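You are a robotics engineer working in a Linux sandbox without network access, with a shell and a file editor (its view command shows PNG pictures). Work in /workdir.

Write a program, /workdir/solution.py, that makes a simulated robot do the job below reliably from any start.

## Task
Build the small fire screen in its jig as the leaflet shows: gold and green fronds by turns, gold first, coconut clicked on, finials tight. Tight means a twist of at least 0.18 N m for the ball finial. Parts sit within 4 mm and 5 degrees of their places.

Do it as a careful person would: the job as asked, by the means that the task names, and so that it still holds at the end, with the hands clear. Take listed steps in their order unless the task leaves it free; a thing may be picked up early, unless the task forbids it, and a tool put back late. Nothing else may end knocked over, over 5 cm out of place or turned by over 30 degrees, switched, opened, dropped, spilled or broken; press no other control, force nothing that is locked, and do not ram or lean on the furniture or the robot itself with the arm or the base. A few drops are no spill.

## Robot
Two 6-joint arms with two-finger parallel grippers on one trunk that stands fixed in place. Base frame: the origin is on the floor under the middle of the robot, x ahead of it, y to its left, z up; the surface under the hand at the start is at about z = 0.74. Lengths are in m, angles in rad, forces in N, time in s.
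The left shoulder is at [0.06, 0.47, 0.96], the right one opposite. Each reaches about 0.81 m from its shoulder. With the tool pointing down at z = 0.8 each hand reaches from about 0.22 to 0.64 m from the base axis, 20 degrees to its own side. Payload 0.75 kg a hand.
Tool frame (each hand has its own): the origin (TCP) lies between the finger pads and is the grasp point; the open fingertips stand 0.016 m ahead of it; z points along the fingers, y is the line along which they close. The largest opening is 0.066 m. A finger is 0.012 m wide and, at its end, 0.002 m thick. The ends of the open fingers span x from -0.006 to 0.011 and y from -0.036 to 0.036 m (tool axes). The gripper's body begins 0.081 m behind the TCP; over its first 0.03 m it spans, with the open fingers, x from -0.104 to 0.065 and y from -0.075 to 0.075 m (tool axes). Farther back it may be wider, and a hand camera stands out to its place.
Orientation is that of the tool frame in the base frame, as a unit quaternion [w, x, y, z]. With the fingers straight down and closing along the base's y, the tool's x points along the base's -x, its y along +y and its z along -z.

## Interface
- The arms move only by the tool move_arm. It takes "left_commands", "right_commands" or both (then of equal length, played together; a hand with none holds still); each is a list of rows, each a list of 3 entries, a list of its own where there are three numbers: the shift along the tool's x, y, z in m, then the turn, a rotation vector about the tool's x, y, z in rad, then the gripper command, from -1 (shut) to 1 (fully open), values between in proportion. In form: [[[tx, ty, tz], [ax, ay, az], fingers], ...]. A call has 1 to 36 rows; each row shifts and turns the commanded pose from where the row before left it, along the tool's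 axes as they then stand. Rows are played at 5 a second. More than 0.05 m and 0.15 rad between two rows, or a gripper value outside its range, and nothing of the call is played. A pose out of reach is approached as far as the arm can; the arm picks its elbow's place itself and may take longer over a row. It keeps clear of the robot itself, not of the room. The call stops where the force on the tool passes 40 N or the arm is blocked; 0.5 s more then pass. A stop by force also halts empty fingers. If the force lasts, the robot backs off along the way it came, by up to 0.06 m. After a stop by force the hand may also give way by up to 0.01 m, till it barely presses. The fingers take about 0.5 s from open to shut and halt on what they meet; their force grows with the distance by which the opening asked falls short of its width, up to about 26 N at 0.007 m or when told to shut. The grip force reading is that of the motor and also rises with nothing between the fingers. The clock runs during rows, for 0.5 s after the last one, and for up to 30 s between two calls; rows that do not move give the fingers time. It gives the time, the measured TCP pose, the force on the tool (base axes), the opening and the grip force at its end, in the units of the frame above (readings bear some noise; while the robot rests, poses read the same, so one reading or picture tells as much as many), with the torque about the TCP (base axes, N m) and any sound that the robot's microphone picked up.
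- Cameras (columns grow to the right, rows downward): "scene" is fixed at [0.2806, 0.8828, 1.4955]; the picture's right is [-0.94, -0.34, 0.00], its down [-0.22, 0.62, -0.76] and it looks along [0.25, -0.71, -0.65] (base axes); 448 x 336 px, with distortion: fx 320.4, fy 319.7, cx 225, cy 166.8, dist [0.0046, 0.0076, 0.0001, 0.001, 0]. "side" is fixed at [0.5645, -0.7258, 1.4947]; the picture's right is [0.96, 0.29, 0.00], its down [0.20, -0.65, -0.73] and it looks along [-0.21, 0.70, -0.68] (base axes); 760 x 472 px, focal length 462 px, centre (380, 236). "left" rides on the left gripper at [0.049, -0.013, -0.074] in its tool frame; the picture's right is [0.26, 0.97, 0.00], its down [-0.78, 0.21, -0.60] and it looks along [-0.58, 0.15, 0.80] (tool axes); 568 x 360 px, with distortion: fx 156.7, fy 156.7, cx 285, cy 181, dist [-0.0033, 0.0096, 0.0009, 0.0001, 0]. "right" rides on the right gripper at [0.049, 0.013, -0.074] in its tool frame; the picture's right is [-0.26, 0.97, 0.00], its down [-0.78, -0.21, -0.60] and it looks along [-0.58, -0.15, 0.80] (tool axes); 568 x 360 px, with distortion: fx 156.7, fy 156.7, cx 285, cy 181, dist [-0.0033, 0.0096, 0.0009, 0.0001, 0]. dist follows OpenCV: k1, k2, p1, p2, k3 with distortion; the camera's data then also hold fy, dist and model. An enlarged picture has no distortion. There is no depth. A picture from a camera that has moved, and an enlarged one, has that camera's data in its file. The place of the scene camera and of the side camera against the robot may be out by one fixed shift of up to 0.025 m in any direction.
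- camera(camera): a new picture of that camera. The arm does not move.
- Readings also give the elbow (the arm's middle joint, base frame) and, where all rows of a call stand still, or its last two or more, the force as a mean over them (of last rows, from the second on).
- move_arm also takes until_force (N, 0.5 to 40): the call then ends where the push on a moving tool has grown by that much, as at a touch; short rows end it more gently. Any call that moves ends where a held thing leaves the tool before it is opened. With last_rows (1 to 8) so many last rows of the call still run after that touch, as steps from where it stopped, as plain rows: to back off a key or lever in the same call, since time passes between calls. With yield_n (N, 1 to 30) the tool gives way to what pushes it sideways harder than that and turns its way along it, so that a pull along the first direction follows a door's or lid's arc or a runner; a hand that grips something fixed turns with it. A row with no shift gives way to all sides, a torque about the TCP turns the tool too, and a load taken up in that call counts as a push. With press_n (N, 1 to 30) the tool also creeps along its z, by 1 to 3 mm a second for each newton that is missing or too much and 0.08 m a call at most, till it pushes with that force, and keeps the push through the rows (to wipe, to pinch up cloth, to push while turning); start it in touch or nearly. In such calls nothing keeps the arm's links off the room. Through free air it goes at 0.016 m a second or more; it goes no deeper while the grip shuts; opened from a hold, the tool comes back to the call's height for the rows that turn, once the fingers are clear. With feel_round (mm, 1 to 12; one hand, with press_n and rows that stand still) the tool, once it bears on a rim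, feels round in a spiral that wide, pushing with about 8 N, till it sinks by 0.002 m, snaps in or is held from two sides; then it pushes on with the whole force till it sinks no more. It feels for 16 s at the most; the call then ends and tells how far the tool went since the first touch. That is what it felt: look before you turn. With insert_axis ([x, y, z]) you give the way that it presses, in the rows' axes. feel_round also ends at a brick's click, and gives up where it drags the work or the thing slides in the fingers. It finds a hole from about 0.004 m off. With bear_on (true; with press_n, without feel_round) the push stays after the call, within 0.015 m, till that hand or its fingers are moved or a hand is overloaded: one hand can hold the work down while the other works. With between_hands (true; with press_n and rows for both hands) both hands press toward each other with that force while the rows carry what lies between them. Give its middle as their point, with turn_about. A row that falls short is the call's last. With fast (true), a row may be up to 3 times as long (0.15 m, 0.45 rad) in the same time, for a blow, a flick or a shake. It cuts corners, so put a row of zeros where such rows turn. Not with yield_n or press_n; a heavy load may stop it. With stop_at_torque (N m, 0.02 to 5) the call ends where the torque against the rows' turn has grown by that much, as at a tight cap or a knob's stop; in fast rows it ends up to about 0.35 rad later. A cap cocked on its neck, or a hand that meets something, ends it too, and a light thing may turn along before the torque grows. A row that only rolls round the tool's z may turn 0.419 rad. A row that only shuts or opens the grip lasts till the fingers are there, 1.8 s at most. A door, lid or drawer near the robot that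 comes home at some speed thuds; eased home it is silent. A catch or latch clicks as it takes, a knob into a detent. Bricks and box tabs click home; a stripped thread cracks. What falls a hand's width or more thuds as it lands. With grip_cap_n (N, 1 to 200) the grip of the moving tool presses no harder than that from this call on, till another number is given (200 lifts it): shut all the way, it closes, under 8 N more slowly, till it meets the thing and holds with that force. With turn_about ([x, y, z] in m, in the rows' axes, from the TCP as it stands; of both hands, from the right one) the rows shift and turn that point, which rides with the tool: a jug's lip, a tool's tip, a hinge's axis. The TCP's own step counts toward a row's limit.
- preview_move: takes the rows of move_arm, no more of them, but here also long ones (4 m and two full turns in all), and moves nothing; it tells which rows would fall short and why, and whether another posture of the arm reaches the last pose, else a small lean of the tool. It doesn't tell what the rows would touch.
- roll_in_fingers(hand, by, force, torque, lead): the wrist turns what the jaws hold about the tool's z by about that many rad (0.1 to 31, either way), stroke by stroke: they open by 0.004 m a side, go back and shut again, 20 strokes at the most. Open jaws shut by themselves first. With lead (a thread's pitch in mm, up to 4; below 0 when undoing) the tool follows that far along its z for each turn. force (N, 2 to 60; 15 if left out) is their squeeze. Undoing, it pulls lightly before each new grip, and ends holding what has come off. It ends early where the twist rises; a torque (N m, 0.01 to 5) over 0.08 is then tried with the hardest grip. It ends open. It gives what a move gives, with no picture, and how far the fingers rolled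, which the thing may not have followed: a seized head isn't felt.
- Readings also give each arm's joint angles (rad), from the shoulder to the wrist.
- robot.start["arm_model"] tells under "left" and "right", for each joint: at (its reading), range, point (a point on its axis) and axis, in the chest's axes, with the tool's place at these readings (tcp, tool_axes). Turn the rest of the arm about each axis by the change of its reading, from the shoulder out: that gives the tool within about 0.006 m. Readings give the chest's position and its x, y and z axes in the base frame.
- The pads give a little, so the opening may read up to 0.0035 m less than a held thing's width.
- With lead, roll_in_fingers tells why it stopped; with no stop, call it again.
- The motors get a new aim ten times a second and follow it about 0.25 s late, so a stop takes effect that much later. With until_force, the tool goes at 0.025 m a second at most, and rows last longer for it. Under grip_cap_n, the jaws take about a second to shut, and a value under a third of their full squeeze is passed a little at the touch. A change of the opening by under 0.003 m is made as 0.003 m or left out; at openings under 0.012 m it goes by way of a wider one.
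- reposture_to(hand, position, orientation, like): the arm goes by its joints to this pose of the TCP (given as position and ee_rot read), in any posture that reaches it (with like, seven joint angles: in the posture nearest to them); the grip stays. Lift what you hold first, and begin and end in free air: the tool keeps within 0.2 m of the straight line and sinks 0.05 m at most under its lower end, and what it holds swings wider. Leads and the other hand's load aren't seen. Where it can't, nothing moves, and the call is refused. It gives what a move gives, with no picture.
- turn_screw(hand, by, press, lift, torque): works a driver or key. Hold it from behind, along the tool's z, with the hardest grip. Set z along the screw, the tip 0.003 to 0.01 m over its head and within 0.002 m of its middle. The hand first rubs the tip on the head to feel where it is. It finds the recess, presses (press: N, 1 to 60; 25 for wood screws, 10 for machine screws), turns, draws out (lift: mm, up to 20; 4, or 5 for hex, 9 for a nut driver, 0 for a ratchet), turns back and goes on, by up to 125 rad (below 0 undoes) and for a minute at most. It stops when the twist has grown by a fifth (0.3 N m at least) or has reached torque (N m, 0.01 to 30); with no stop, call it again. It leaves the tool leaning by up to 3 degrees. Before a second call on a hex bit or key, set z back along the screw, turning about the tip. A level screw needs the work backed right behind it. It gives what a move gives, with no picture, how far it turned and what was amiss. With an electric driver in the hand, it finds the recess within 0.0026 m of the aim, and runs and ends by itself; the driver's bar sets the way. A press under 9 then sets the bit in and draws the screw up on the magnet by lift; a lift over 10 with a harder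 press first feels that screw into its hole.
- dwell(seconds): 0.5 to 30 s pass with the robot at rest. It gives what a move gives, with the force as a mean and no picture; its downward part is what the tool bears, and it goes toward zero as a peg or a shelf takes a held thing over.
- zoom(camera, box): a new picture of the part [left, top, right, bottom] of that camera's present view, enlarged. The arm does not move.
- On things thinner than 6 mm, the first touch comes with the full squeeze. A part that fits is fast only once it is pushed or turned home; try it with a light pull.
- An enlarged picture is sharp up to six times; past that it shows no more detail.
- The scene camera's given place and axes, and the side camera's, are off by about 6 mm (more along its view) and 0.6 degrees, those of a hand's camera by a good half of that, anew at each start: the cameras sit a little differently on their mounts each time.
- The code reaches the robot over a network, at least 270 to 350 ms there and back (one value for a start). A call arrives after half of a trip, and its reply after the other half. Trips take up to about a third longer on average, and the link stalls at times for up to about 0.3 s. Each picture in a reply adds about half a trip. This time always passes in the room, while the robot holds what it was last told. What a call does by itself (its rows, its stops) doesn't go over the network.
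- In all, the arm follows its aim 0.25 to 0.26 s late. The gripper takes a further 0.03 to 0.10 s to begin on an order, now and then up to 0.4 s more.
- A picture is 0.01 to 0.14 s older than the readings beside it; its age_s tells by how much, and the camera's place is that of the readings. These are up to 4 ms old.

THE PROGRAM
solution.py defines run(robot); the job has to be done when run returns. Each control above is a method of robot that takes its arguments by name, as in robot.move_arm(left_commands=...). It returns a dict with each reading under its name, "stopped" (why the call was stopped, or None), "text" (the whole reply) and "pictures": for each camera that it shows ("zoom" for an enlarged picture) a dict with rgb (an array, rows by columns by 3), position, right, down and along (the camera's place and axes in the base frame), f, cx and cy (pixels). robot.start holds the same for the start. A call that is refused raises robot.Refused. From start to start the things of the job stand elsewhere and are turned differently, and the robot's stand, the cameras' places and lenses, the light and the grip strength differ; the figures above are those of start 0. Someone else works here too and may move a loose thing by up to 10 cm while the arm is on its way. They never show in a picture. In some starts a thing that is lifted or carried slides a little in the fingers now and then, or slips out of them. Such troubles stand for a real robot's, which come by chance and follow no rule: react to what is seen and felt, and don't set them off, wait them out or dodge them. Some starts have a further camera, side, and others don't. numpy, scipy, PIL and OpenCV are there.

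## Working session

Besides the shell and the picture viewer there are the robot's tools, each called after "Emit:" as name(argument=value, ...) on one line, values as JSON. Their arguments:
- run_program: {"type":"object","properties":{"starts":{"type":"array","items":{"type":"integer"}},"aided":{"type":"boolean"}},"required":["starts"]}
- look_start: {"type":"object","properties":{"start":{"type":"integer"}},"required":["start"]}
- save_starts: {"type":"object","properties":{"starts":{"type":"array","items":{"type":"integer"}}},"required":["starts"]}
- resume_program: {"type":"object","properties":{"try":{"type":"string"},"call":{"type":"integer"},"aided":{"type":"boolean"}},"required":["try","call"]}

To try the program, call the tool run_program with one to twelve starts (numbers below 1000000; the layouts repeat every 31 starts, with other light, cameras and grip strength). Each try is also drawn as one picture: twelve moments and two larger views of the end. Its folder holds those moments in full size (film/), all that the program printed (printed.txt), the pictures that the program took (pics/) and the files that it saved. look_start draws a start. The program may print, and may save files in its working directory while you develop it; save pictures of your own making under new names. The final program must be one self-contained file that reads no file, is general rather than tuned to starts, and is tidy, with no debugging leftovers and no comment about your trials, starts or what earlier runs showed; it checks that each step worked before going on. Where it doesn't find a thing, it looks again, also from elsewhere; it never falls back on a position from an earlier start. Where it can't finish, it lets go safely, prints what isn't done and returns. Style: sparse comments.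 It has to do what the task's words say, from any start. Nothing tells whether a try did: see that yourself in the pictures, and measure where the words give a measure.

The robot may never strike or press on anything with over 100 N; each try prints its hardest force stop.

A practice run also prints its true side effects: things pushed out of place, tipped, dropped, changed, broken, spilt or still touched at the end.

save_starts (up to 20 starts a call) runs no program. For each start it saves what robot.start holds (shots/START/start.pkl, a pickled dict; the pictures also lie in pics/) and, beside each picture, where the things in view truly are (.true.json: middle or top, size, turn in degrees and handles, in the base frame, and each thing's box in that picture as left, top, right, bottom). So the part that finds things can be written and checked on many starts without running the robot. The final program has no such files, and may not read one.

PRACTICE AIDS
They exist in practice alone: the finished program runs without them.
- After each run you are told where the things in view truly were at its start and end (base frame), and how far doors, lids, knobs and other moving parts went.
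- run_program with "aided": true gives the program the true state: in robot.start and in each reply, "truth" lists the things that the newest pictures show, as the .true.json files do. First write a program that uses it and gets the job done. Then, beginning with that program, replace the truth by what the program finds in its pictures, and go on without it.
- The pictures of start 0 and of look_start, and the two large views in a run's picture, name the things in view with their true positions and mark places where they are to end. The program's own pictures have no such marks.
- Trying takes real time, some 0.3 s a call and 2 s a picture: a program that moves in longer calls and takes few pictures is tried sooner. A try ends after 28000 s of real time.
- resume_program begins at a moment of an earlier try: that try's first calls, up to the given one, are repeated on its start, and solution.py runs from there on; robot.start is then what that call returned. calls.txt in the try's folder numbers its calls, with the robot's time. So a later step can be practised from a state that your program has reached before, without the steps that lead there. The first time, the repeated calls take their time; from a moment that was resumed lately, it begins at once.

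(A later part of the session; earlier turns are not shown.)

```bash
cd /workdir; cat src/g_plan.py
```

```text
# ---------------------------------------------------------------- planning

BACK_OFF = 45 * MM
PIVOT_TORQUE = 0.08  # N m that the pads bear about the closing line
ROOM = Shape(room_shape())
FINGER_COVER = Cover(FINGERS[0], lambda X: 3.5 * MM - 0.08 * X[:, 2])
PALM_COVER = Cover(PALM, lambda X: 9 * MM + 0.1 * np.maximum(-0.11 - X[:, 2], 0))
PAD_POINTS = np.array([(2.5 + 0.07 * z + s * (10 - 0.27 * z), 0.092 * (15.5 - z), z)
                       for z in (15, 11, 6, 0, -7, -15, -25, -36, -48) for s in np.linspace(-1, 1, 5)]) * MM
HAND_HULL = np.concatenate([PALM.corners[ConvexHull(PALM.corners).vertices], FINGERS[0].corners[:4]])


class Trouble(Exception):
    """A move could not be planned or did not work out."""


def opening_for(width):
    return np.maximum(width + 11 * MM, 17 * MM)


def hand_balls(opening):
    """Balls round hands of these openings, in the tool's frame."""
    finger = FINGER_COVER.centres + np.multiply.outer(opening, EY / 2)[..., None, :]
    palm = np.broadcast_to(PALM_COVER.centres, finger.shape[:-2] + PALM_COVER.centres.shape)
    return np.concatenate([finger, finger * (1, -1, 1), palm], -2), np.concatenate([FINGER_COVER.radii] * 2 + [PALM_COVER.radii])


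def arm_balls(upper, fore):
    line = np.linspace(0.04, FOREARM, 7)[:, None] * EZ
    return np.concatenate([apply(upper, line[3:]), apply(fore, line)], -2), np.full(11, 0.05)


def gap(solids, X, radii, limit):
    """Least clearance, up to limit, of each set of balls along the first axis."""
    flat, radii = X.reshape(-1, 3), np.broadcast_to(radii, X.shape[:-1]).ravel()
    least, pad = radii + limit, radii.max() + limit
    low, high = flat.min(0) - pad, flat.max(0) + pad
    for shape, M, _ in solids:
        middle, half = apply(M, shape.middle), np.abs(M[:3, :3]) @ shape.half
        if (middle - half < high).all() and (middle + half > low).all():
            i = np.flatnonzero((flat[:, 2] - least < middle[2] + half[2]) & (np.abs(flat[:, 1] - middle[1]) < half[1] + least))
            least[i] = shape.distance(apply(inv(M), flat[i]), least[i])
    return (least - radii).reshape(len(X), -1).min(1)


def hand_gap(solids, T, opening, limit):
    """Least clearance of each open hand over its row of poses, by surface points where its balls come close."""
    clear, apart = np.full(len(T), limit), pose(p=np.outer(opening, EY / 2))[:, None]
    for cover, M in ((PALM_COVER, T), (FINGER_COVER, T @ apart), (FINGER_COVER, T @ np.diag([1, -1, 1, 1]) @ apart)):
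        X = apply(M, cover.centres)
        coarse = gap(solids, X.reshape(-1, 1, 3), np.resize(cover.radii, (X.size // 3, 1)), limit).reshape(X.shape[:-1])
        hopeful = (clear > 0) & (coarse.min((1, 2)) > -0.012)
        i, j, k = np.nonzero((coarse < 0.6 * limit) & hopeful[:, None, None])
        if len(i):
            coarse[i, j, k] = gap(solids, apply(M[i, j], cover.members[k]), cover.grain, limit)
        clear = np.minimum(clear, coarse.min((1, 2)))
    return clear


def above_table(poses, G):
    """For each grasp and each pose of its part, whether the hand stays off the table."""
    return np.all([(G[:, :3] @ (*X, 1)) @ poses[:, 2, :3].T + poses[:, 2, 3] > TABLE_Z for X in HAND_HULL], 0)


def crowding(clearance):
    return np.where(clearance > 0, 4 * np.exp(-clearance / (2 * MM)), np.inf)


def hands_apart(width, takers, widths):
    """Cost of hands at these poses in the frame of another, which holds something of this width and then backs off."""
    giver = [(shape, shift(y=side * opening / 2, z=-back * BACK_OFF), 0) for shape, side in zip(FINGERS + [PALM], (1, -1, 0))
             for opening, back in ((width, 0), (opening_for(width), 0), (opening_for(width), 0.7))]
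    T = np.stack([takers @ shift(z=-k * BACK_OFF) for k in (0, 0.4, 1)], 1)
    return crowding((hand_gap(giver, T, opening_for(widths), 0.016) - 3 * MM) / 2)


class Station:
    """What it costs each grip to take or leave a part at each of some poses; clearances are checked on demand."""

    def __init__(self, planner, part, grips, poses, way, solids):
        self.planner, self.part, self.grips, self.poses, self.way, self.solids = planner, part, grips, poses, way, solids
        shape = len(grips), len(poses)
        self.cost, self.q, self.checked = np.full(shape, np.inf), np.zeros(shape + (6,)), np.zeros(shape, bool)
        wrists = np.swapaxes(apply(poses, grips.pose[:, :3, 3] - HAND * grips.pose[:, :3, 2]), 0, 1)
        above = above_table(poses, grips.pose)
        for k, arm in enumerate(planner.arms):
            g, i = np.nonzero((grips.arm == k)[:, None] & (norm(wrists - arm.shoulder) < 0.61) & above)
            T = poses[i] @ grips.pose[g]
            lever = (poses[i, :3, :3] @ (part.balance - grips.point[g])[..., None])[..., 0]
            strain = (part.weight * np.sum(cross(lever, EZ) * T[:, :3, 1], 1) / PIVOT_TORQUE) ** 2
            for bend in (1, -1):
                q = arm.solve(T, bend)
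                j = np.flatnonzero(leeway(q) > 0.04)
                others = arm.solve(self.sweep(T[j])[:, 3:], bend)
                free, swing = np.minimum(leeway(q[j]), leeway(others).min(1)), np.abs(others - q[j, None]).max((1, 2))
                cost = 3 * np.exp(-free / 0.12) + swing ** 2 + 3 * strain[j] + 0.05 * np.abs(q[j][:, [3, 5]]).sum(1) + (bend < 0)
                better = (free > 0.04) & (swing < 1.3) & (cost < self.cost[g[j], i[j]])
                j = j[better]
                self.cost[g[j], i[j]], self.q[g[j], i[j]] = cost[better], q[j]

    def sweep(self, T):
        """Tool poses: at the part, three on the way back from it, then along the part's way."""
        backs = [T @ shift(z=-k * BACK_OFF) for k in (0, 0.25, 0.6, 1)]
        return np.stack(backs + [step @ T for step in self.way], 1)

    def check(self, g, i):
        """Adds the cost of tight clearances; true if the first entry already had it."""
        done, new = self.checked[g[0], i[0]], np.unique(np.stack([g, i])[:, ~self.checked[g, i]], axis=1)
        if not done:
            g, i = new
            grips, shape = self.grips[g], self.part.shape
            clear = hand_gap(self.solids, self.sweep(self.poses[i] @ grips.pose), opening_for(grips.width), 0.009)
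            for k, arm in enumerate(self.planner.arms):
                j = grips.arm == k
                if j.any():
                    clear[j] = np.minimum(clear[j], gap(self.solids, *arm_balls(*arm.links(self.q[g[j], i[j]])[:2]), 0.012))
            itself, pads = [(shape, np.eye(4), 0)], PAD_POINTS + np.outer(grips.width, EY / 2)[:, None]
            own = hand_gap(itself, self.sweep(grips.pose)[:, :4], opening_for(grips.width), 0.004)
            pinch = gap(itself, apply(grips.pose, np.concatenate([pads, pads * (1, -1, 1)], 1)), 0, 0.001)
            self.cost[g, i] += crowding(clear) + np.where(grips.taken, 0, np.where(pinch > -0.7 * MM, crowding(own) - 0.5, np.inf))
            self.checked[g, i] = True
        return done

    def best(self, g):
        return g, self.cost[g].argmin(-1)

    def variety(self, count, able):
        """Some good grips that differ from each other."""
        bias = np.where(able, self.grips.cost, np.inf) + 1.5 * np.log(self.planner.rng.random(len(self.grips)))
        for _ in range(25):
            total = bias + self.cost.min(1)
            g, i = self.best(np.argsort(total)[:min(count, np.isfinite(total).sum())])
            new = ~self.checked[g, i]
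            if not new.any():
                break
            self.check(g[new], i[new])
        return g[self.checked[g, i] & np.isfinite(self.cost[g, i])]


class Leg:
    """One grip on a part, from where it is taken to where it is left."""

    def __init__(self, kind, source, g, goal, h, i):
        self.kind, self.grip, self.arm = kind, goal.grips[h], goal.planner.arms[goal.grips.arm[h]]
        self.q_from, self.way_out = source.q[g], source.way
        self.q_to, self.target, self.way_in = goal.q[h, i], goal.poses[i], goal.way


def upward(height):
    return pose(p=np.outer(np.linspace(0, height, int(height / 0.03) + 2)[1:], EZ))


class Planner:
    def __init__(self, scene, arms):
        self.scene, self.arms, self.rng = scene, arms, scene.rng

    def solids(self, *left_out):
        return as_solids([b for b in self.scene.known() if b not in left_out]) + [(ROOM, np.eye(4), 0)]

    def grips(self, part):
        """The part's grasps for either arm; for a held part, the first is the grip that it is in."""
        tables = [Rows(**vars(part.grasps), arm=np.full(len(part.grasps), k), taken=np.zeros(len(part.grasps), bool))
                  for k in range(2)]
        grips = Rows.join([tables[0][:1]] + tables)
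        for k, arm in enumerate(self.arms):
            if arm.held is part:
                grips.pose[0], grips.width[0], grips.arm[0], grips.taken[0] = inv(part.local), arm.grip.width, k, True
                grips.point[0], grips.cost[0] = apply(inv(part.local) @ inv(arm.grip.pose), arm.grip.point), 0
        return grips

    def way_out(self, part):
        """Shifts that lift a part clear; one that lies under something is first drawn sideways."""
        if part.parent is not self.scene.ground:
            return upward(part.sunk + 12 * MM)
        X, solids = apply(part.pose, part.shape.surface(300)[0]), self.solids(part)
        sideways = [0 * EZ] + [rz(a) @ EX * d for d in (0.015, 0.03, 0.05, 0.08) for a in np.arange(12) * np.pi / 6]
        ways = np.array([[*np.linspace(h * EZ, h * EZ + s, 5), *np.linspace(h * EZ + s, 0.07 * EZ + s, 7)[1:]]
                         for s in sideways for h in (0.004, 0.012, 0.024)])
        if gap(solids, X + ways[0][:, None], 0, 0.004).min() > 2 * MM:
            return upward(0.03)
        clear = gap(solids, X[::2] + ways.reshape(-1, 1, 3), 0, 0.004).reshape(len(ways), -1)
        return pose(p=ways[np.argmin(np.sum((0.004 - clear) ** 2, 1) + 3e-4 * norm(ways[:, -1, :2]))][::2])

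    def free_poses(self, part, keep_clear, count=120):
        """Resting poses on open stretches of the table and the jig."""
        jig, rng = self.scene.jig, self.rng
        M = part.resting_poses(rng, 4000)
        M = M[part.rests_well(M)]
        M[:, :2, 3] = jig.pose[:2, 3] + rng.uniform((-0.25, -0.6), (0.12, 0.6), (len(M), 2)) - apply(M, part.shape.middle[None])[:, 0, :2]
        X = apply(M, part.shape.surface(40)[0])
        local = apply(inv(jig.pose), X)
        on_jig = (np.abs(local[..., :2]) < (0.08, 0.14)).all((1, 2))
        on_table = ((local[..., 0] > -0.25) & (np.abs(local[..., 1]) < 0.6)).all(1)
        drop = TABLE_Z + 10 * MM * on_jig - (M[:, 2, :3] @ part.shape.corners.T).min(1) - M[:, 2, 3]
        M[:, 2, 3] += drop
        X[..., 2] += drop[:, None]
        others = self.solids(part, jig)[:-1] + keep_clear
        clear = np.minimum(gap(others, X, 0, 0.02), np.where(on_jig, 1, gap(as_solids([jig]), X, 0, 0.02)))
        return M[on_table & (clear > 0.015)][:count]

    def meeting_poses(self, part, count=500):
        middle = self.rng.uniform((0.25, -0.15, 0.95), (0.45, 0.2, 1.2), (count, 3))
        return pose(Rotation.random(count, self.rng).as_matrix(), middle) @ pose(p=-part.balance)

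    def relay(self, kind, source, goal, poses):
        """The cheapest two legs by way of one of the poses: handed over there, or laid down and taken anew."""
        grips, able = source.grips, above_table(poses[:60], source.grips.pose).any(1)
        a, b = source.variety(50, able), goal.variety(100, able)
        if min(len(a), len(b)) == 0:
            return np.inf, []
        middle = Station(self, source.part, grips[np.concatenate([a, b])], poses, upward(0.025), source.solids)
        pair = (grips.cost + source.cost.min(1))[a, None] + (grips.cost + goal.cost.min(1))[b]
        between, doubtful = inv(grips.pose[a])[:, None] @ grips.pose[b], np.full(pair.shape, kind == 'hand over')
        if kind == 'hand over':
            axis, girth = np.outer([0.005, -0.04, -0.09], EZ), np.array([0.007, 0.024, 0.04])
            room = (norm(apply(between, axis)[..., None, :] - axis) / (girth + girth[:, None])).min((-1, -2))
            pair += np.where((room > 1) & (grips.arm[a, None] != grips.arm[b]), 6 / room ** 3, np.inf)
        for _ in range(30):
            total = (pair[..., None] + middle.cost[:len(a), None] + middle.cost[len(a):]).reshape(-1, len(poses))
            best = np.argsort(total.min(1))[:40]
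            i, (g, h) = total[best].argmin(1), np.unravel_index(best, pair.shape)
            if np.isinf(total[best[0], i[0]]):
                break
            settled = middle.check(g, i) & middle.check(h + len(a), i) & ~doubtful[g[0], h[0]]
            for width in set(grips.width[a[g[doubtful[g, h]]]]):
                j = doubtful[g, h] & (grips.width[a[g]] == width)
                pair[g[j], h[j]] += hands_apart(width, between[g[j], h[j]], grips.width[b[h[j]]])
            doubtful[g, h] = False
            if settled:
                first = Leg(kind, source, source.best(a[g[0]]), middle, g[0], i[0])
                second = Leg('fit', middle, (h[0] + len(a), i[0]), goal, *goal.best(b[h[0]]))
                if kind != 'hand over' or self.arms_apart(first, second):
                    return total[best[0], i[0]] + 2, [first, second]
                middle.cost[:, i[0]] += 1
        return np.inf, []

    def arms_apart(self, first, second):
        giver, taker = first.arm.links(first.q_to), second.arm.links(second.q_from)
        return all(gap([(LINK, one[1], 0), (PALM, one[2], 0)], *arm_balls(other[0][None], other[1][None]), 0.05) > 0.04
                   for one, other in ((giver, taker), (taker, giver)))

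    def legs(self, part, targets, way, shun=(), aside=None):
        """How to bring a part to one of the target poses; with aside, only out of the way of those solids."""
        grips, solids = self.grips(part), self.solids(part)
        for G in shun:
            D = inv(G) @ grips.pose[1:]
            grips.cost[1:] += 3 * np.exp(-norm(rotvec(D)) / 0.4 - norm(D[:, :3, 3]) / 0.02)
        held = grips.taken[0]
        source = Station(self, part, grips, part.pose[None], upward(0.01) if held else self.way_out(part), solids)
        if held:
            source.cost[:, 0], source.checked[:] = np.where(grips.taken, 0, np.inf), True
        goal, plans = Station(self, part, grips, targets, way, solids), [(np.inf, [])]
        for _ in range(0 if aside else 40):
            total = grips.cost + source.cost.min(1) + goal.cost.min(1)
            g = np.argsort(total)[:min(50, np.isfinite(total).sum())]
            if len(g) == 0:
                break
            if source.check(*source.best(g)) & goal.check(*goal.best(g)):
                plans.append((total[g[0]], [Leg('fit', source, source.best(g[0]), goal, *goal.best(g[0]))]))
                break
        if plans[-1][0] > 7:
            spots = self.free_poses(part, aside or [])
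            plans.append(self.relay('lay down', source, goal, spots))
            if not aside:
                plans.append(self.relay('hand over', source, goal, self.meeting_poses(part)))
            if np.isinf([cost for cost, _ in plans]).all() and (aside or np.isfinite(goal.cost).any()):
                plans.append(self.relay('lay down', source, source, spots))
        self.cost, legs = min(plans, key=lambda plan: plan[0])
        note('plan', part.name, np.array([c for c, _ in plans[1:]]), [describe(leg) for leg in legs])  #dev
        if not legs:
            raise Trouble(f'no grip brings the {part.name} to its place')
        return legs

    def route(self, arm, goal, opening):
        """Corners of a clear path in joint space; the wrist straightens only in free air, as a move of its own."""
        other = self.arms[1 - self.arms.index(arm)]
        solids = self.solids(arm.held) + as_solids(other.solids)
        X, radii = hand_balls(opening)
        carried = len(X)
        if arm.held:
            X, radii = np.concatenate([X, apply(arm.held.local, arm.held.cover.centres)]), np.concatenate([radii, arm.held.cover.radii])

        def clearance(q):
            upper, fore, tool = arm.links(q)
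            Y, (limbs, thickness) = apply(tool, X), arm_balls(upper, fore)
            clear = gap(solids, np.concatenate([Y, limbs], 1), np.concatenate([radii, thickness]), 0.02)
            own = np.concatenate([apply(inv(upper), Y), apply(inv(fore), Y[:, carried:])], 1)
            return np.minimum(clear, gap([(LINK, np.eye(4), 0)], own, 0, 0.02))

        def sweep(a, b):
            return norm(apply(arm.links(a)[2], X[::6]) - apply(arm.links(b)[2], X[::6])).max(-1)

        def passable(q):
            wanted = np.min([c - 1.5 * MM + 0.08 * sweep(q, end) for c, end in zip(tight, ends)], 0)
            return clearance(q) > np.minimum(wanted, 0.016)

        def open_edge(a, b):
            line = np.linspace(a, b, 5)
            line = np.linspace(a, b, int(4 * sweep(line[1:], line[:-1]).max() / 0.015) + 4)[1:-1]
            return passable(line[1::5]).all() and passable(line).all()

        ends = np.array([arm.q, goal])
        tight, rng = clearance(ends), self.rng
        if arm.q[4] * goal[4] > 0 and open_edge(*ends):
            return list(ends)
        for count in (24, 60, 120):
            side = rng.integers(2, size=count)
            moves = rng.uniform((-0.7, -0.5, 0), (0.3, 0.5, 1), (count, 3)) * rng.uniform(0.03, 0.3, (count, 1))
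            side[:8], moves[:8] = [0, 1] * 4, np.outer(np.repeat([0.03, 0.07, 0.13, 0.22], 2), EZ)
            raised = arm.solve(pose(p=moves) @ arm.links(ends[side])[2], np.sign(ends[side, 4]))
            mix = rng.random((count, 1)) + 0.25 * rng.normal(size=(count, 6))
            between = mix * ends[0] + (1 - mix) * ends[1] + rng.normal(size=(count, 6)) * count / 200
            between[:, 1:3] += rng.uniform((-0.9, 0), (-0.1, 0.6), (count, 2))
            flips = between[:count // 3 * (arm.q[4] * goal[4] < 0)] * (1, 1, 1, 1, 0, 1)
            nodes = np.concatenate([raised, between] + [flips + (0, 0, 0, 0, bend, 0) for bend in (0.25, -0.25)])
            nodes = np.concatenate([ends, nodes[(leeway(nodes) > 0.03) & passable(nodes)]])
            change = np.abs(nodes[:, None] - nodes)
            length = norm(change * (2, 2, 2, 1, 1, 0.7)) + 0.2
            length[(np.outer(nodes[:, 4], nodes[:, 4]) < 0) & (np.delete(change, 4, -1).max(-1) > 0)] = np.inf
            cleared = set()
            for _ in range(3 * count):
                distance, before = dijkstra(length, indices=1, return_predecessors=True)
                if np.isinf(distance[0]):
                    break
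                path = [0]
                while path[-1] != 1:
                    path.append(before[path[-1]])
                for i, j in zip(path, path[1:]):
                    if (i, j) not in cleared and not open_edge(nodes[i], nodes[j]):
                        length[i, j] = length[j, i] = np.inf
                        length[[i, j]] += 0.15
                        break
                    cleared.add((i, j))
                else:
                    return list(nodes[path])
        raise Trouble(f'no clear path for the {arm.name} arm')
```

```bash
cd /workdir; cat src/k_job.py src/i_motion.py
```

```text
# ---------------------------------------------------------------- the job

class Job:
    def __init__(self, robot):
        self.scene = Scene()
        self.arms = [Arm(self.scene.belief, name, robot.start) for name in ('left', 'right')]
        stock(self.scene)
        self.seats, self.planner = leaflet(self.scene.jig), Planner(self.scene, self.arms)
        self.motion = Motion(robot, self.planner)
        self.sight = Sight(robot, self.scene, self.motion)

    def other(self, arm):
        return self.arms[1 - self.arms.index(arm)]

    def require(self, part, *arguments):
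        if not self.sight.check(part, *arguments):
            part.found = False
            raise Trouble(f'the {part.name} is not where it was expected')

    def take(self, part, leg):
        arm, motion, G, planned = leg.arm, self.motion, leg.grip.pose, part.pose
        giver = self.other(arm)
        handed = giver.held is part
        if not handed:
            motion.park(giver)
        motion.travel(arm, part.pose @ G @ shift(z=-BACK_OFF), leg.q_from[4], opening_for(leg.grip.width))
        self.require(part, (1.5, 1.5))
        distance, angle = apart(planned @ G, part.pose @ G)
        if distance > 6 * MM or angle > 8 * DEG:
            raise Trouble(f'the {part.name} has moved')
        T = part.pose @ G
        motion.glide(arm, [T @ shift(z=-0.75 * BACK_OFF), T @ shift(z=-3 * MM), T])
        motion.home_in(arm, T, 1.8 * MM)
        motion.set_fingers(arm, 0)
        note('grip', part.name, round(arm.width * 1e3, 1), leg.grip.width * 1e3)  #dev
        if not -4.5 * MM < arm.width - leg.grip.width < 2.5 * MM:
            motion.set_fingers(arm, opening_for(max(arm.width, leg.grip.width)))
            motion.glide(arm, [arm.tool.pose @ shift(z=-BACK_OFF)])
            raise Trouble(f'the fingers missed the {part.name}')
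        part.attach(arm.tool, doubt(1, 1, G))
        if handed:
            self.let_go(giver)
        arm.held, arm.grip = part, leg.grip
        if not handed:
            motion.glide(arm, leg.way_out @ arm.tool.pose, 0.008, push=2 * (part.sunk > 0))
            self.require(part, (3, 2))
        motion.park(giver)

    def let_go(self, arm):
        arm.held = None
        self.motion.set_fingers(arm, opening_for(arm.grip.width))
        self.motion.glide(arm, [arm.tool.pose @ shift(z=-BACK_OFF)])

    def lay_down(self, part, leg):
        arm, motion = leg.arm, self.motion
        motion.travel(arm, leg.way_in[-1] @ leg.target @ inv(part.local), leg.q_to[4])
        self.require(part, (1.5, 1))
        T = leg.target @ inv(part.local)
        motion.glide(arm, [shift(z=8 * MM) @ T, shift(z=-MM) @ T], 0.005)
        part.attach(self.scene.ground, doubt(4, 3, shift(*part.balance)))
        self.let_go(arm)
        self.require(part, (2, 2))

    def insert(self, part, seat, leg):
        arm, motion, hosts = leg.arm, self.motion, [host.part for host in seat.hosts]
        spin = seat.spins[norm(rotvec(inv(seat.pose() @ seat.spins) @ leg.target)).argmin()]

        def tool_at(height):
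            return seat.pose(height) @ spin @ inv(part.local)

        def height():
            return apply(inv(seat.pose()), part.pose[:3, 3])[2]

        way = seat.way()
        motion.travel(arm, way[-1] @ tool_at(0), leg.q_to[4])
        self.require(part, (1.5, 1), 3, hosts, [leg.target])
        motion.glide(arm, [step @ tool_at(0) for step in way[::-1] if tilt_of(step) > 0] + [tool_at(seat.depth + k * MM) for k in (10, 3)])
        arm.settle(0.5)
        self.require(part, (0.5, 0.3), 2, hosts, [seat.pose(seat.depth - 0.01) @ spin])
        motion.home_in(arm, tool_at(seat.depth + 3 * MM), 1.8 * MM, part.local[:3, 3])
        keyed, stalls = len(seat.spins) == len(hosts) == 1, 0
        shakes = [pose(rz(3 * DEG * np.sin(1.5 * a) * keyed), 1.5 * MM * rz(a) @ EX) for a in np.linspace(0, 4 * np.pi, 13)]
        while stalls < 3:
            before = height()
            sunk = max(seat.depth - before, 0)
            level = max(min(before, seat.depth) - 5 * MM - 0.5 * sunk, 0)
            if stalls:
                M = seat.pose(before - MM)
                motion.glide(arm, [M @ shake @ spin @ inv(part.local) for shake in shakes + [np.eye(4)]], 0.005, push=-2 - 3 * stalls)
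            else:
                motion.glide(arm, [tool_at(level)], 0.005, push=-3 * (sunk > 2 * MM))
            note('  level', stalls, round(level * 1e3, 1), round(height() * 1e3, 1))  #dev
            stalls = stalls + 1 if before - height() < min(3 * MM, 0.5 * before) else 0
            if height() < MM + 2 * MM * stalls or stalls > 1:
                motion.glide(arm, [tool_at(height())])
                self.require(part, (1.5, 1), 2, hosts)
                if height() < 1.5 * MM + stalls * MM or seat.name in ('finial', 'coconut'):
                    break
        else:
            motion.glide(arm, [tool_at(seat.depth + 10 * MM)], 0.005, push=3)
            raise Trouble(f'the {part.name} does not go in')
        note('held at', miss(part.pose, seat.pose() @ spin))  #dev
        part.attach(hosts[0], doubt(1, 0.7))
        part.sunk, part.wobble = seat.depth, doubt(0.3, 0.15)
        self.let_go(arm)
        self.require(part, (1, 0.7), 2, hosts)
        note('seated', part.name, miss(part.pose, seat.pose() @ spin))  #dev
        seat.part = part

    def choose(self, seat):
        used = [s.part for s in self.seats]
        parts = [b for b in self.scene.bodies if b.name == seat.name and b not in used]
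        held = [arm.held for arm in self.arms if arm.held in parts]
        return held[0] if held else max(parts, key=lambda b: (b.known, b.pose[1, 3]))

    def fill(self, seat):
        shun = []
        for _ in range(3):
            try:
                part = self.choose(seat)
                if not part.known:
                    raise RuntimeError('lost')  #dev
                legs = self.planner.legs(part, seat.pose() @ seat.spins, seat.way(), shun)
                for leg in legs:
                    if leg.arm.held is not part:
                        shun.append(leg.grip.pose)
                        self.take(part, leg)
                    if leg.kind == 'hand over':
                        self.motion.travel(leg.arm, leg.target @ inv(part.local), leg.q_to[4])
                    elif leg.kind == 'lay down':
                        self.lay_down(part, leg)
                        break
                    else:
                        return self.insert(part, seat, leg)
            except Trouble as trouble:
                note('TROUBLE', trouble)  #dev
        raise RuntimeError('gave up')  #dev
# ---------------------------------------------------------------- moving

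def aim(place, heading, pitch, roll=0):
    return pose(rz(heading * DEG) @ ry(np.pi - pitch * DEG) @ rz(roll * DEG), place)


def lookouts(side):
    """Tool poses from which a hand's camera covers its half of the table; the last one is where it rests."""
    return [aim((0.30, 0.20 * side, 1.15), -20 * side, 20), aim((0.50, 0.30 * side, 1.15), -20 * side, 20, 140 * side),
            aim((0.46, 0.56 * side, 1.12), -60 * side, 25), aim((0.36, 0.55 * side, 1.15), 0, 15),
            aim((0.24, 0.36 * side, 1.10), -45 * side, 45)]


def apart(A, B):
    """Distance and angle between two poses."""
    D = inv(A) @ B
    return norm(D[:3, 3]), norm(rotvec(D))


class Motion:
    def __init__(self, robot, planner):
        self.robot, self.planner, self.arms, self.heard = robot, planner, planner.arms, ''

    def call(self, control, **arguments):
        try:
            reply = control(**arguments)
        except self.robot.Refused as refusal:
            raise Trouble(f'a move was refused: {refusal}')
        for arm in self.arms:
            arm.read(reply)
        self.heard += reply['text']
        return reply

    def play(self, paths, opening=None, **options):
        """Plays joint paths of one or both arms; the fingers go to the opening halfway through."""
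        count = max(map(len, paths.values()))
        for first in range(0, count, 36):
            steps = range(first, min(first + 36, count))
            rows = {arm.name + '_commands': arm.rows([path[min(k, len(path) - 1)] for k in steps],
                                                     [arm.opening if opening is None or k < count // 2 else opening for k in steps])
                    for arm, path in paths.items()}
            reply = self.call(self.robot.move_arm, **rows, **options)
            if reply['stopped']:
                for arm in paths:
                    arm.push = np.zeros(6)
                    arm.settle(1)
                raise Trouble(f'a move was stopped: {reply["stopped"]}')
        track(paths, reply)  #dev
        return reply

    def sweep(self, goals, trust=0.5):
        """Takes both arms straight to these joint angles, high above the table."""
        self.play({arm: paced([arm.q, q], 0.04) for arm, q in zip(self.arms, goals)})
        for arm in self.arms:
            arm.settle(trust)

    def travel(self, arm, T, bend=1, opening=None):
        goal, path = arm.solve(T, np.sign(bend)), []
        if leeway(goal) < -0.02:
            raise Trouble(f'the {arm.name} arm does not reach')
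        corners = self.planner.route(arm, goal, max(arm.width, opening or 0))
        for a, b in zip(corners, corners[1:]):
            if a[4] * b[4] > 0:
                path += paced([a, b], 0.03 if arm.held else 0.04)
                continue
            if path:
                self.play({arm: path})
            M, path = arm_links(b)[2], [b]
            self.call(self.robot.reposture_to, hand=arm.name, position=(M[:3, 3] + arm.shoulder).tolist(),
                      orientation=np.roll(Rotation.from_matrix(M[:3, :3]).as_quat(), 1).tolist(),
                      like=np.insert(b * arm.signs, 2, 0).tolist())
            arm.settle(1)
        self.play({arm: path}, opening)
        note('travel', arm.name, len(corners), len(path), miss(arm.tool.pose, T), arm.q)  #dev
        arm.settle(0.35)

    def line(self, arm, poses, pace):
        steps, last = [], arm.tool.pose
        for T in poses:
            distance, angle = apart(last, T)
            count = int(max(distance / pace, angle / min(0.11, 10 * pace))) + 1
            steps += [blend(last, T, (k + 1) / count) for k in range(count)]
            last = T
        path = arm.solve(np.array(steps))
        if leeway(path).min() < -0.06 or np.abs(np.diff([arm.q, *path], axis=0)).max() > 0.8:
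            raise Trouble(f'the {arm.name} arm cannot follow a straight line')
        return [*path, path[-1]]

    def glide(self, arm, poses, pace=0.012, push=0.0, **options):
        """Moves the tool along straight lines through these poses, pushing upward by so many newtons."""
        path = self.line(arm, poses, pace)
        arm.push[5] = push
        reply = self.play({arm: path}, **options)
        arm.push[5] = 0
        note('  glide', push, miss(arm.tool.pose, poses[-1]), np.array(reply[arm.name + '_wrist_force']), np.array(reply[arm.name + '_wrist_torque']))  #dev
        return reply

    def home_in(self, arm, T, within, point=np.zeros(3)):
        """Brings a point that rides on the free tool close to where it is with the tool at T."""
        for _ in range(3):
            if norm(apply(arm.tool.pose, point) - apply(T, point)) < within and apart(arm.tool.pose, T)[1] < 15 * within:
                return
            self.glide(arm, [T])
            arm.settle(0.5)

    def set_fingers(self, arm, opening):
        row, arm.opening = [[0, 0, 0], [0, 0, 0], float(2 * min(opening, WIDE_OPEN) / WIDE_OPEN - 1)], opening
        self.call(self.robot.move_arm, **{arm.name + '_commands': [row, row]})

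    def park(self, arm):
        T = lookouts(arm.side)[-1]
        if np.abs(arm.q - arm.solve(T, 1)).max() > 0.15:
            self.travel(arm, T, opening=WIDE_OPEN)
```

```bash
cd /workdir; cat src/e_arm.py src/j_sight.py src/d_fit.py
```

```text
# ---------------------------------------------------------------- arms

UPPER_ARM, ELBOW_OFFSET, FOREARM, HAND = 0.30585, 0.19595, 0.3, 0.19974
LOWEST = np.array([-3.05, -1.81, 0.04, -3.05, -1.83, -3.05])
HIGHEST = np.array([3.05, 1.22, 3.1, 3.05, 2.19, 3.05])
SOFTNESS = np.array([2.4, 2.42, 2.23, 11.4, 6.4, 20.0]) * 1e-3  # rad per N m
WIDE_OPEN = 0.066
PLAY = doubt(0.2, 0.7)
FINGERS = [Shape([s.at(R=np.diag([1, side, 1])) for s in finger_shape()]) for side in (1, -1)]
PALM = Shape(palm_shape())
LINK = Shape([rod(ROBOT, 48, -45, 320, n=8, weight=0)])


def arm_links(q):
    """Poses of upper arm, forearm and tool as seen from the shoulder."""
    q = np.moveaxis(q, -1, 0)
    upper, fore = rz(q[0]) @ ry(q[1] + ELBOW_OFFSET), rz(q[0]) @ ry(q[1] + q[2])
    tool = fore @ rz(q[3]) @ ry(q[4]) @ rz(q[5])
    elbow = UPPER_ARM * upper[..., 2]
    return pose(upper), pose(fore, elbow), pose(tool, elbow + FOREARM * fore[..., 2] + HAND * tool[..., 2])


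def joint_twists(q):
    """Axis and moment of each joint, one per row."""
    upper, fore, tool = arm_links(q)
    elbow, wrist = fore[:3, 3], apply(tool, -HAND * EZ)
    axes = np.array([EZ, upper[:3, 1], upper[:3, 1], fore[:3, 2], fore[:3, :3] @ rz(q[3])[:, 1], tool[:3, 2]])
    return np.column_stack([axes, cross([0 * EZ, 0 * EZ, elbow, wrist, wrist, wrist], axes)])


def joint_torques(twists, point, force):
    return twists @ np.concatenate([cross(point, force), force])


def arm_angles(T, bend):
    """Joint angles for tool poses as seen from the shoulder, with the wrist bent to the side given by bend."""
    wrist = T[..., :3, 3] - HAND * T[..., :3, 2]
    d = np.clip(norm(wrist), 0.05, UPPER_ARM + FOREARM - 1e-9)
    lean = np.arctan2(norm(wrist[..., :2]), wrist[..., 2])
    upper = lean - np.arccos((UPPER_ARM ** 2 + d * d - FOREARM ** 2) / (2 * UPPER_ARM * d)) - ELBOW_OFFSET
    fore = lean + np.arccos((FOREARM ** 2 + d * d - UPPER_ARM ** 2) / (2 * FOREARM * d))
    waist = np.arctan2(wrist[..., 1], wrist[..., 0])
    W = np.swapaxes(rz(waist) @ ry(fore), -1, -2) @ T[..., :3, :3]
    angles = (waist, upper, fore - upper, np.arctan2(bend * W[..., 1, 2], bend * W[..., 0, 2]),
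              bend * np.arccos(np.clip(W[..., 2, 2], -1, 1)), np.arctan2(bend * W[..., 2, 1], -bend * W[..., 2, 0]))
    return np.stack(np.broadcast_arrays(*angles), -1)


def leeway(q):
    """How far the joints are from their limits, a straight elbow and a straight wrist."""
    limits = np.minimum(q - LOWEST, HIGHEST - q).min(-1)
    return np.minimum(limits, np.minimum(0.6 * (q[..., 2] - ELBOW_OFFSET - 0.2), np.abs(q[..., 4]) - 0.1))


class Joints(Frame):
    def __init__(self, parent, slot, q):
        super().__init__(parent.belief, parent, slot)
        self.q, self.offsets, self.cached = q, None, None

    def current(self):
        if self.offsets is not self.belief.values[self.slot]:
            self.offsets = self.belief.values[self.slot]
            self.cached = arm_links(self.q + self.offsets)[2], joint_twists(self.q + self.offsets).T
        return self.cached

    @property
    def local(self):
        return self.current()[0]

    def own_rates(self):
        return adjoint(self.parent.pose) @ self.current()[1]


class Arm:
    """Relates readings to true poses, and wanted joint angles to the commands that give them."""

    def __init__(self, belief, name, start):
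        self.belief, self.name, self.side = belief, name, 1 if name == 'left' else -1
        self.signs = np.array([-self.side, 1, 1, -self.side, 1, -self.side])
        self.shoulder = np.array([0.06, 0.47 * self.side, 0.96])
        s = self.side
        mount = pose(square_up([[0.257 * s, -0.7756, -0.5767], [0.9664, 0.206 * s, 0.153 * s], [0, -0.5966, 0.8025]]),
                     (0.0485, -0.013 * s, -0.0737))
        self.base = Frame(belief, None, belief.add(pose(p=self.shoulder), doubt(0.3, 4)))
        self.offsets = belief.add(np.zeros(6), np.diag(np.square([0.015, 0.015, 0.015, 0.033, 0.033, 0.033])))
        self.mount = belief.add(mount, doubt(0.5, (3.5, 3.5, 6)))
        self.play_slots = [belief.add(np.eye(4), PLAY) for _ in range(7)]
        self.held, self.pictured, self.opening = None, False, WIDE_OPEN
        self.sense, self.push = np.zeros(6), np.zeros(6)
        self.q = self.angles(start)
        self.read(start)
        self.commanded = self.command_for(self.q)

    def angles(self, reply):
        """The coarse joint readings, refined by the finer position reading."""
        q = np.delete(reply[self.name + '_joint angles'], 2) * self.signs
        tip, twists = arm_links(q)[2][:3, 3], joint_twists(q)
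        J = twists[:, 3:] + cross(twists[:, :3], tip)
        return q + J @ np.linalg.solve(J.T @ J + 0.04 * np.eye(3), reply[self.name + '_position'] - self.shoulder - tip)

    def read(self, reply):
        belief, q, old = self.belief, self.angles(reply), self.play_slots[0]
        travel = np.abs(q - self.q) @ [2, 2, 2, 1, 1, 1]
        if travel > 0.012:
            if self.pictured:
                self.play_slots, self.pictured = self.play_slots[1:] + [old], False
            belief.fade(old, self.play_slots[0], np.exp(-0.02 - 0.25 * travel), PLAY)
        self.q, self.width = q, reply[self.name + '_grip_width']
        self.tool = Frame(belief, Joints(self.base, self.offsets, q), self.play_slots[0])
        self.camera = Frame(belief, self.tool, self.mount)
        self.fingers = [Frame(belief, self.tool, offset=shift(y=side * self.width / 2), shape=shape)
                        for side, shape in zip((1, -1), FINGERS)]
        self.solids = self.fingers + [Frame(belief, self.tool, offset=np.eye(4), shape=PALM)]
        self.solids += [Frame(belief, None, offset=M, shape=LINK) for M in self.links(q)[:2]]
        if self.held:
            self.held.parent = self.tool

    def links(self, q):
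        upper, fore, tool = (self.base.pose @ M for M in arm_links(q + self.belief.values[self.offsets]))
        return upper, fore, tool @ self.tool.local

    def solve(self, T, bend=None):
        """The readings at which the tool truly has these poses."""
        offsets = self.belief.values[self.offsets]
        bend = np.sign(self.q[4] + offsets[4]) if bend is None else bend
        return arm_angles(inv(self.base.pose) @ T @ inv(self.tool.local), bend) - offsets

    def command_for(self, q):
        """The pose to command so that the soft joints come to rest at q despite weight, friction and the push."""
        upper, fore, tool = arm_links(q)
        twists, tip = joint_twists(q), tool[:3, 3]
        weights = [(7.75, apply(upper, 0.208 * EZ), 1), (7.26, apply(fore, 0.186 * EZ), 2),
                   (7.85, apply(tool, (-0.01, 0, -0.115)), 5)]
        if self.held:
            weights.append((self.held.weight, apply(tool @ self.held.local, self.held.balance), 5))
        load = sum(joint_torques(twists, point, -w * EZ) * (np.arange(6) <= last) for w, point, last in weights)
        load = load - joint_torques(twists, tip, self.push[3:]) - twists[:, :3] @ self.push[:3]
        friction = (np.array([2.8, 3.2, 2.7, 3.2, 3.7, 2.8]) + [0, 1.45, 1.1, 0, 0, 0] * np.abs(load)) * 1e-3
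        return arm_links(q - SOFTNESS * load - [0, 0.0012, 0, 0, 0, 0] + self.sense * friction)[2]

    def rows(self, path, openings):
        rows, last = [], self.q
        for q, opening in zip(path, openings):
            self.sense, last = np.clip(self.sense + (q - last) / 0.0003, -1, 1), q
            step = inv(self.commanded) @ self.command_for(q)
            step = blend(np.eye(4), step, 1 / max(1, norm(step[:3, 3]) / 0.0495, norm(rotvec(step)) / 0.149))
            rows.append([step[:3, 3].tolist(), rotvec(step).tolist(), float(np.clip(2 * opening / WIDE_OPEN - 1, -1, 1))])
            self.commanded, self.opening = self.commanded @ step, opening
        return rows

    def settle(self, trust):
        """Corrects the commanded pose, which is only reckoned, by where the free arm has come to rest."""
        self.commanded = blend(self.commanded, self.command_for(self.q), trust)


def paced(corners, pace):
    """Joint angles, one set per row, along straight joint moves with the tool going about pace a row."""
    path = []
    for a, b in zip(corners[:-1], corners[1:]):
        T = arm_links(np.linspace(a, b, 9))[2]
        steps = inv(T[:-1]) @ T[1:]
        turn = min(0.125, 5 * pace)
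        count = max(8 * norm(steps[:, :3, 3]).max() / pace, 8 * norm(rotvec(steps)).max() / turn, np.abs(b - a).max() / 0.16)
        path += list(np.linspace(a, b, int(count) + 2)[1:])
    before = path[-2] if len(path) > 1 else corners[0]
    return [0.7 * corners[0] + 0.3 * path[0], *path[:-1], 0.25 * before + 0.75 * path[-1], path[-1]]
# ---------------------------------------------------------------- looking

MATCHED = 0.5


class Sight:
    """Takes pictures and keeps the scene in step with them."""

    def __init__(self, robot, scene, motion):
        self.robot, self.scene, self.motion, self.arms = robot, scene, motion, motion.arms
        self.lenses, self.hands = {}, {arm.name: arm for arm in self.arms}
        for name, picture in robot.start['pictures'].items():
            slot = None if name in self.hands else scene.belief.add(camera_pose(picture), doubt(0.6, 14))
            self.lenses[name] = View(picture, name, Frame(scene.belief, None, slot), [])

    def frame(self, camera):
        return self.hands[camera].camera if camera in self.hands else self.lenses[camera].frame

    def robot_solids(self):
        return [solid for arm in self.arms for solid in arm.solids]

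    def picture(self, camera, X=None):
        """A picture, enlarged to frame the points X if they are given."""
        lens, frame = self.lenses[camera], self.frame(camera)
        uv = np.array([(0, 0), lens.size]) if X is None else np.clip(lens.project(apply(inv(frame.pose), X)), 0, lens.size)
        half = np.clip((np.ptp(uv, axis=0) / lens.size).max() / 2, 1 / 12, 1 / 2) * lens.size
        middle = np.clip((uv.min(0) + uv.max(0)) / 2, half, lens.size - half)
        reply = self.robot.zoom(camera=camera, box=[int(round(v)) for v in (*(middle - half), *(middle + half))])
        view = View(reply['pictures']['zoom'], camera, frame, self.robot_solids())
        view.cast = lens.cast
        for arm in self.arms:
            arm.pictured = True
        return view

    def visible(self, camera, body):
        """The share of a body that nothing else hides from a camera."""
        lens, C, X = self.lenses[camera], self.frame(camera).pose, apply(body.pose, body.dots)
        others = as_solids([b for b in self.scene.known() if b is not body] + self.robot_solids())
        clear = first_hits(others, C[:3, 3], unit(X - C[:3, 3]))[0] > norm(X - C[:3, 3])
        return np.mean(clear & lens.inside(lens.project(apply(inv(C), X))))

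    def best_cameras(self, body):
        """The cameras that see a body, each next one adding the most to those before it."""
        gains, known, order = {}, 0.03 * np.eye(3), []
        for camera, lens in self.lenses.items():
            share, line = self.visible(camera, body), body.middle - self.frame(camera).pose[:3, 3]
            if share > 0.15:
                gains[camera] = share ** 2 * (np.eye(3) - np.outer(unit(line), unit(line))) / (1 + 400 * norm(line) / lens.f)
        while gains:
            order.append(max(gains, key=lambda c: np.linalg.det(known + gains[c])))
            known = known + gains.pop(order[-1])
        return order

    def close_ups(self, cameras, X, margin):
        X = (X[:, None] + margin * np.concatenate([np.eye(3), -np.eye(3)])).reshape(-1, 3)
        return [self.picture(camera, X) for camera in cameras]

    def check(self, part, slack, count=2, hosts=(), around=()):
        """Measures a part anew, which may have shifted by slack (degrees, mm); false if it is not seen there."""
        scene, bodies, cameras, views = self.scene, [part], self.best_cameras(part), []
        X = np.concatenate([apply(M, part.dots) for M in (part.pose, *around)])
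        if isinstance(part.parent, Body):
            hosts = [*hosts, part.parent]
        elif not hosts:
            fixtures = [b for b in scene.known() if not isinstance(b, Part)]
            hosts = sorted(fixtures, key=lambda b: norm(b.middle - part.middle))[:2]
        for host in hosts:
            while isinstance(host, Body) and host not in bodies:
                host.loosen(host.wobble)
                bodies, host = bodies + [host], host.parent
        bodies += [f for arm in self.arms for f in arm.fingers if norm(arm.tool.pose[:3, 3] - part.middle) < 0.2]
        state = scene.belief.state()
        for widen, more, wanted in ((1, cameras[:count], 0.68), (4, cameras[count:], MATCHED)):
            views += self.close_ups(more, X, 0.015 * widen ** 0.5)
            for k in sorted({widen, 1}, reverse=True):
                part.loosen(k ** 2 * doubt(*slack, shift(*part.balance)))
                matches = scene.fit(views, bodies, 24 * k)
            share, length = matches[part]
            show(scene, views, part, matches, state)  #dev
            if share > wanted and length > 80:
                return True
            scene.belief.restore(state)
        return False

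    def overview(self):
        return [self.picture(camera) for camera in self.lenses]

    def tour(self):
        """Pictures of the whole table from the hands' lookouts and the fixed cameras."""
        views = []
        for k, poses in enumerate(zip(*[lookouts(arm.side) for arm in self.arms])):
            self.motion.sweep([arm.solve(T, 1) for arm, T in zip(self.arms, poses)])
            views += [self.picture(camera) for camera in self.hands]
        return views + [self.picture(camera) for camera in self.lenses if camera not in self.hands]

    def search(self, part, clues):
        """Looks closely at the places where the clues suggest that a loose part lies."""
        scene, part.found, part.sunk = self.scene, False, 0.0
        for M, _ in scene.guesses(part, clues):
            part.put(scene.ground, M, 0)
            views = self.close_ups(self.best_cameras(part)[:3], part.middle[None], part.shape.reach + 0.03)
            if views:
                scene.find(part, scene.clues(views), 0.6, 150, [M])
            if part.found:
                for c in clues:
                    c.add(as_solids([part]))
                return

    def survey(self):
        """Calibrates cameras and arms, and finds everything on the table."""
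        scene = self.scene
        self.motion.sweep([arm.q - (0, 0.25, 0, 0, 0, 0) for arm in self.arms], 1)
        views = self.tour()
        for camera, lens in self.lenses.items():
            own = [view for view in views if view.camera == camera]
            lens.cast = colour_cast(np.concatenate([table_pixels(view) for view in own]))
            for view in own:
                view.cast = lens.cast
            for view in own[:3] if camera in self.hands else ():
                scene.fit([view], [f for f in view.robot if f.parent is view.frame.parent and f.shape in FINGERS])
        fixtures = [b for b in scene.bodies if not isinstance(b, Part)]
        scene.register(views, fixtures[:2])
        clues = scene.clues(views)
        for body in fixtures:
            if not body.found:
                scene.find(body, clues, 0.35 if body.name == 'easel' else 0.55, 500)
        state = scene.belief.state()
        matches = scene.fit(views, scene.known(), shrink=0.1)
        scene.belief.restore(state)
        note('survey', {b.name: round(float(m[0]), 2) for b, m in matches.items()})  #dev
        for body, (share, _) in matches.items():
            body.found = share > 0.3
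        for part in scene.bodies:
            if isinstance(part, Part) and not part.known:
                self.search(part, clues)
# ---------------------------------------------------------------- estimation

STRAY = 0.05


def adjoint(M):
    A = np.zeros((6, 6))
    A[:3, :3] = A[3:, 3:] = M[:3, :3]
    A[3:, :3] = cross(M[:3, 3], M[:3, :3].T).T
    return A


def doubt(turn, move, about=np.eye(4)):
    """Covariance of a twist, from deviations in degrees and mm along the axes of a frame."""
    root = adjoint(about) * np.concatenate([np.ones(3) * turn * DEG, np.ones(3) * move * MM])
    return root @ root.T


def block(slot):
    return slice(6 * slot, 6 * slot + 6)


class Belief:
    """All uncertain poses and joint offsets, in slots of six unknowns, with their joint covariance."""

    def __init__(self):
        self.values, self.P = [], np.zeros((0, 0))

    def add(self, value, covariance):
        self.values.append(value)
        self.P = np.pad(self.P, (0, 6))
        self.P[-6:, -6:] = covariance
        return len(self.values) - 1

    def assign(self, slot, value, covariance, rates=None):
        """Gives a slot a new value whose error is rates times the old errors, plus a fresh one."""
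        rates = np.zeros((6, len(self.P))) if rates is None else rates
        shared, i = rates @ self.P, block(slot)
        self.P[i], self.P[:, i] = shared, shared.T
        self.P[i, i] = shared @ rates.T + covariance
        self.values[slot] = value

    def fade(self, old, new, keep, covariance):
        rates = np.zeros((6, len(self.P)))
        rates[:, block(old)] = keep * np.eye(6)
        self.assign(new, blend(np.eye(4), self.values[old], keep), (1 - keep ** 2) * covariance, rates)

    def modes(self, rates):
        """Independent changes of the unknowns, each of one deviation, that show in the given rates."""
        used = np.flatnonzero(rates.any(0))
        basis = rates[:, used] if len(rates) < len(used) else np.eye(len(used))
        shared = self.P[:, used] @ basis.T
        power, axes = np.linalg.eigh(basis @ shared[used])
        return shared @ axes[:, power > 1e-12] / np.sqrt(power[power > 1e-12])

    def nudge(self, start, change):
        self.values = [v + d if v.ndim == 1 else v @ pose(rot(d[:3]), rot(d[:3] / 2) @ d[3:])
                       for v, d in zip(start, change.reshape(-1, 6))]

    def retract(self, slot, value, covariance):
        """Takes back nearly all the weight of a guess that a slot was given."""
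        D, shared = inv(self.values[slot]) @ value, self.P[:, block(slot)]
        gain = shared @ np.linalg.inv(shared[block(slot)] - 1.02 * covariance - 1e-12 * np.eye(6))
        self.nudge(self.values, gain @ np.concatenate([rotvec(D), rot(-rotvec(D) / 2) @ D[:3, 3]]))
        self.P = self.P - gain @ shared.T

    def state(self):
        return list(self.values), self.P.copy()

    def restore(self, state):
        self.values, self.P = list(state[0]), state[1].copy()


class Frame:
    """A pose that rides on its parent: a slot of the belief, or a fixed offset."""

    def __init__(self, belief, parent, slot=None, offset=None, shape=None):
        self.belief, self.parent, self.slot, self.offset, self.shape = belief, parent, slot, offset, shape

    @property
    def local(self):
        return self.offset if self.slot is None else self.belief.values[self.slot]

    @property
    def pose(self):
        return self.local if self.parent is None else self.parent.pose @ self.local

    def own_rates(self):
        return adjoint(self.pose)

    def rates(self):
        """Twist in the base frame per error of each unknown."""
        A = np.zeros((6, len(self.belief.P))) if self.parent is None else self.parent.rates()
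        if self.slot is not None:
            A[:, block(self.slot)] = self.own_rates()
        return A

    def put(self, parent, local, covariance):
        self.parent = parent
        self.belief.assign(self.slot, local, covariance)

    def attach(self, parent, covariance):
        M = self.pose
        rates = adjoint(inv(M)) @ (self.rates() - parent.rates())
        self.parent = parent
        self.belief.assign(self.slot, inv(parent.pose) @ M, covariance, rates)

    def loosen(self, covariance):
        self.belief.P[block(self.slot), block(self.slot)] += covariance


def edge_support(miss, score, sigma):
    return score * np.exp(-0.5 * np.minimum((miss / sigma[:, None]) ** 2, 40))


def climb(J, offset, score, weight, noise, starts, widths):
    """Expectation maximisation over edge candidates from several starts; unknowns have a unit prior."""
    z, eye = starts, np.eye(J.shape[1])
    for width in widths:
        sigma = np.hypot(noise, width)
        like = edge_support(offset - (z @ J.T)[..., None], score, 1.6 * sigma)
        like /= like.sum(-1, keepdims=True) + STRAY
        gain = weight / sigma ** 2
        H = (J.T * (gain * like.sum(-1))[:, None]) @ J + eye
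        z = np.linalg.solve(H, ((gain * np.sum(like * offset, -1)) @ J)[..., None])[..., 0]
    like = edge_support(offset - (z @ J.T)[..., None], score, 1.6 * sigma).sum(-1)
    merit = np.log1p(like / STRAY) @ weight - 0.5 * np.sum(z * z, 1)
    best = np.argmax(merit)
    return z[best], H[best], like[best]


def search(J, offset, score, weight, noise, rng, tries):
    """The likeliest unknowns, sought from many starts along the few directions that move the edges most."""
    power, modes = np.linalg.eigh(J.T @ J / len(J))
    modes = modes[:, power > 0.1][:, -12:]
    if modes.shape[1] == 0:
        return np.zeros(J.shape[1])
    step = max(1, len(J) // 400)
    J, offset, score, weight, noise = (v[::step] for v in (J, offset, score, weight * step, noise))
    K = J @ modes
    spread = norm(K)
    rest = np.sqrt(np.maximum(norm(J) ** 2 - spread ** 2, 0))
    starts = rng.normal(size=(tries, modes.shape[1])) * (np.arange(tries) > 0)[:, None]
    widths = [spread * k for k in (0.3, 0.25, 0.2, 0.14, 0.1, 0.07, 0.04, 0.03)]
    return modes @ climb(K, offset, score, weight, np.hypot(noise, rest), starts, widths)[0]
```

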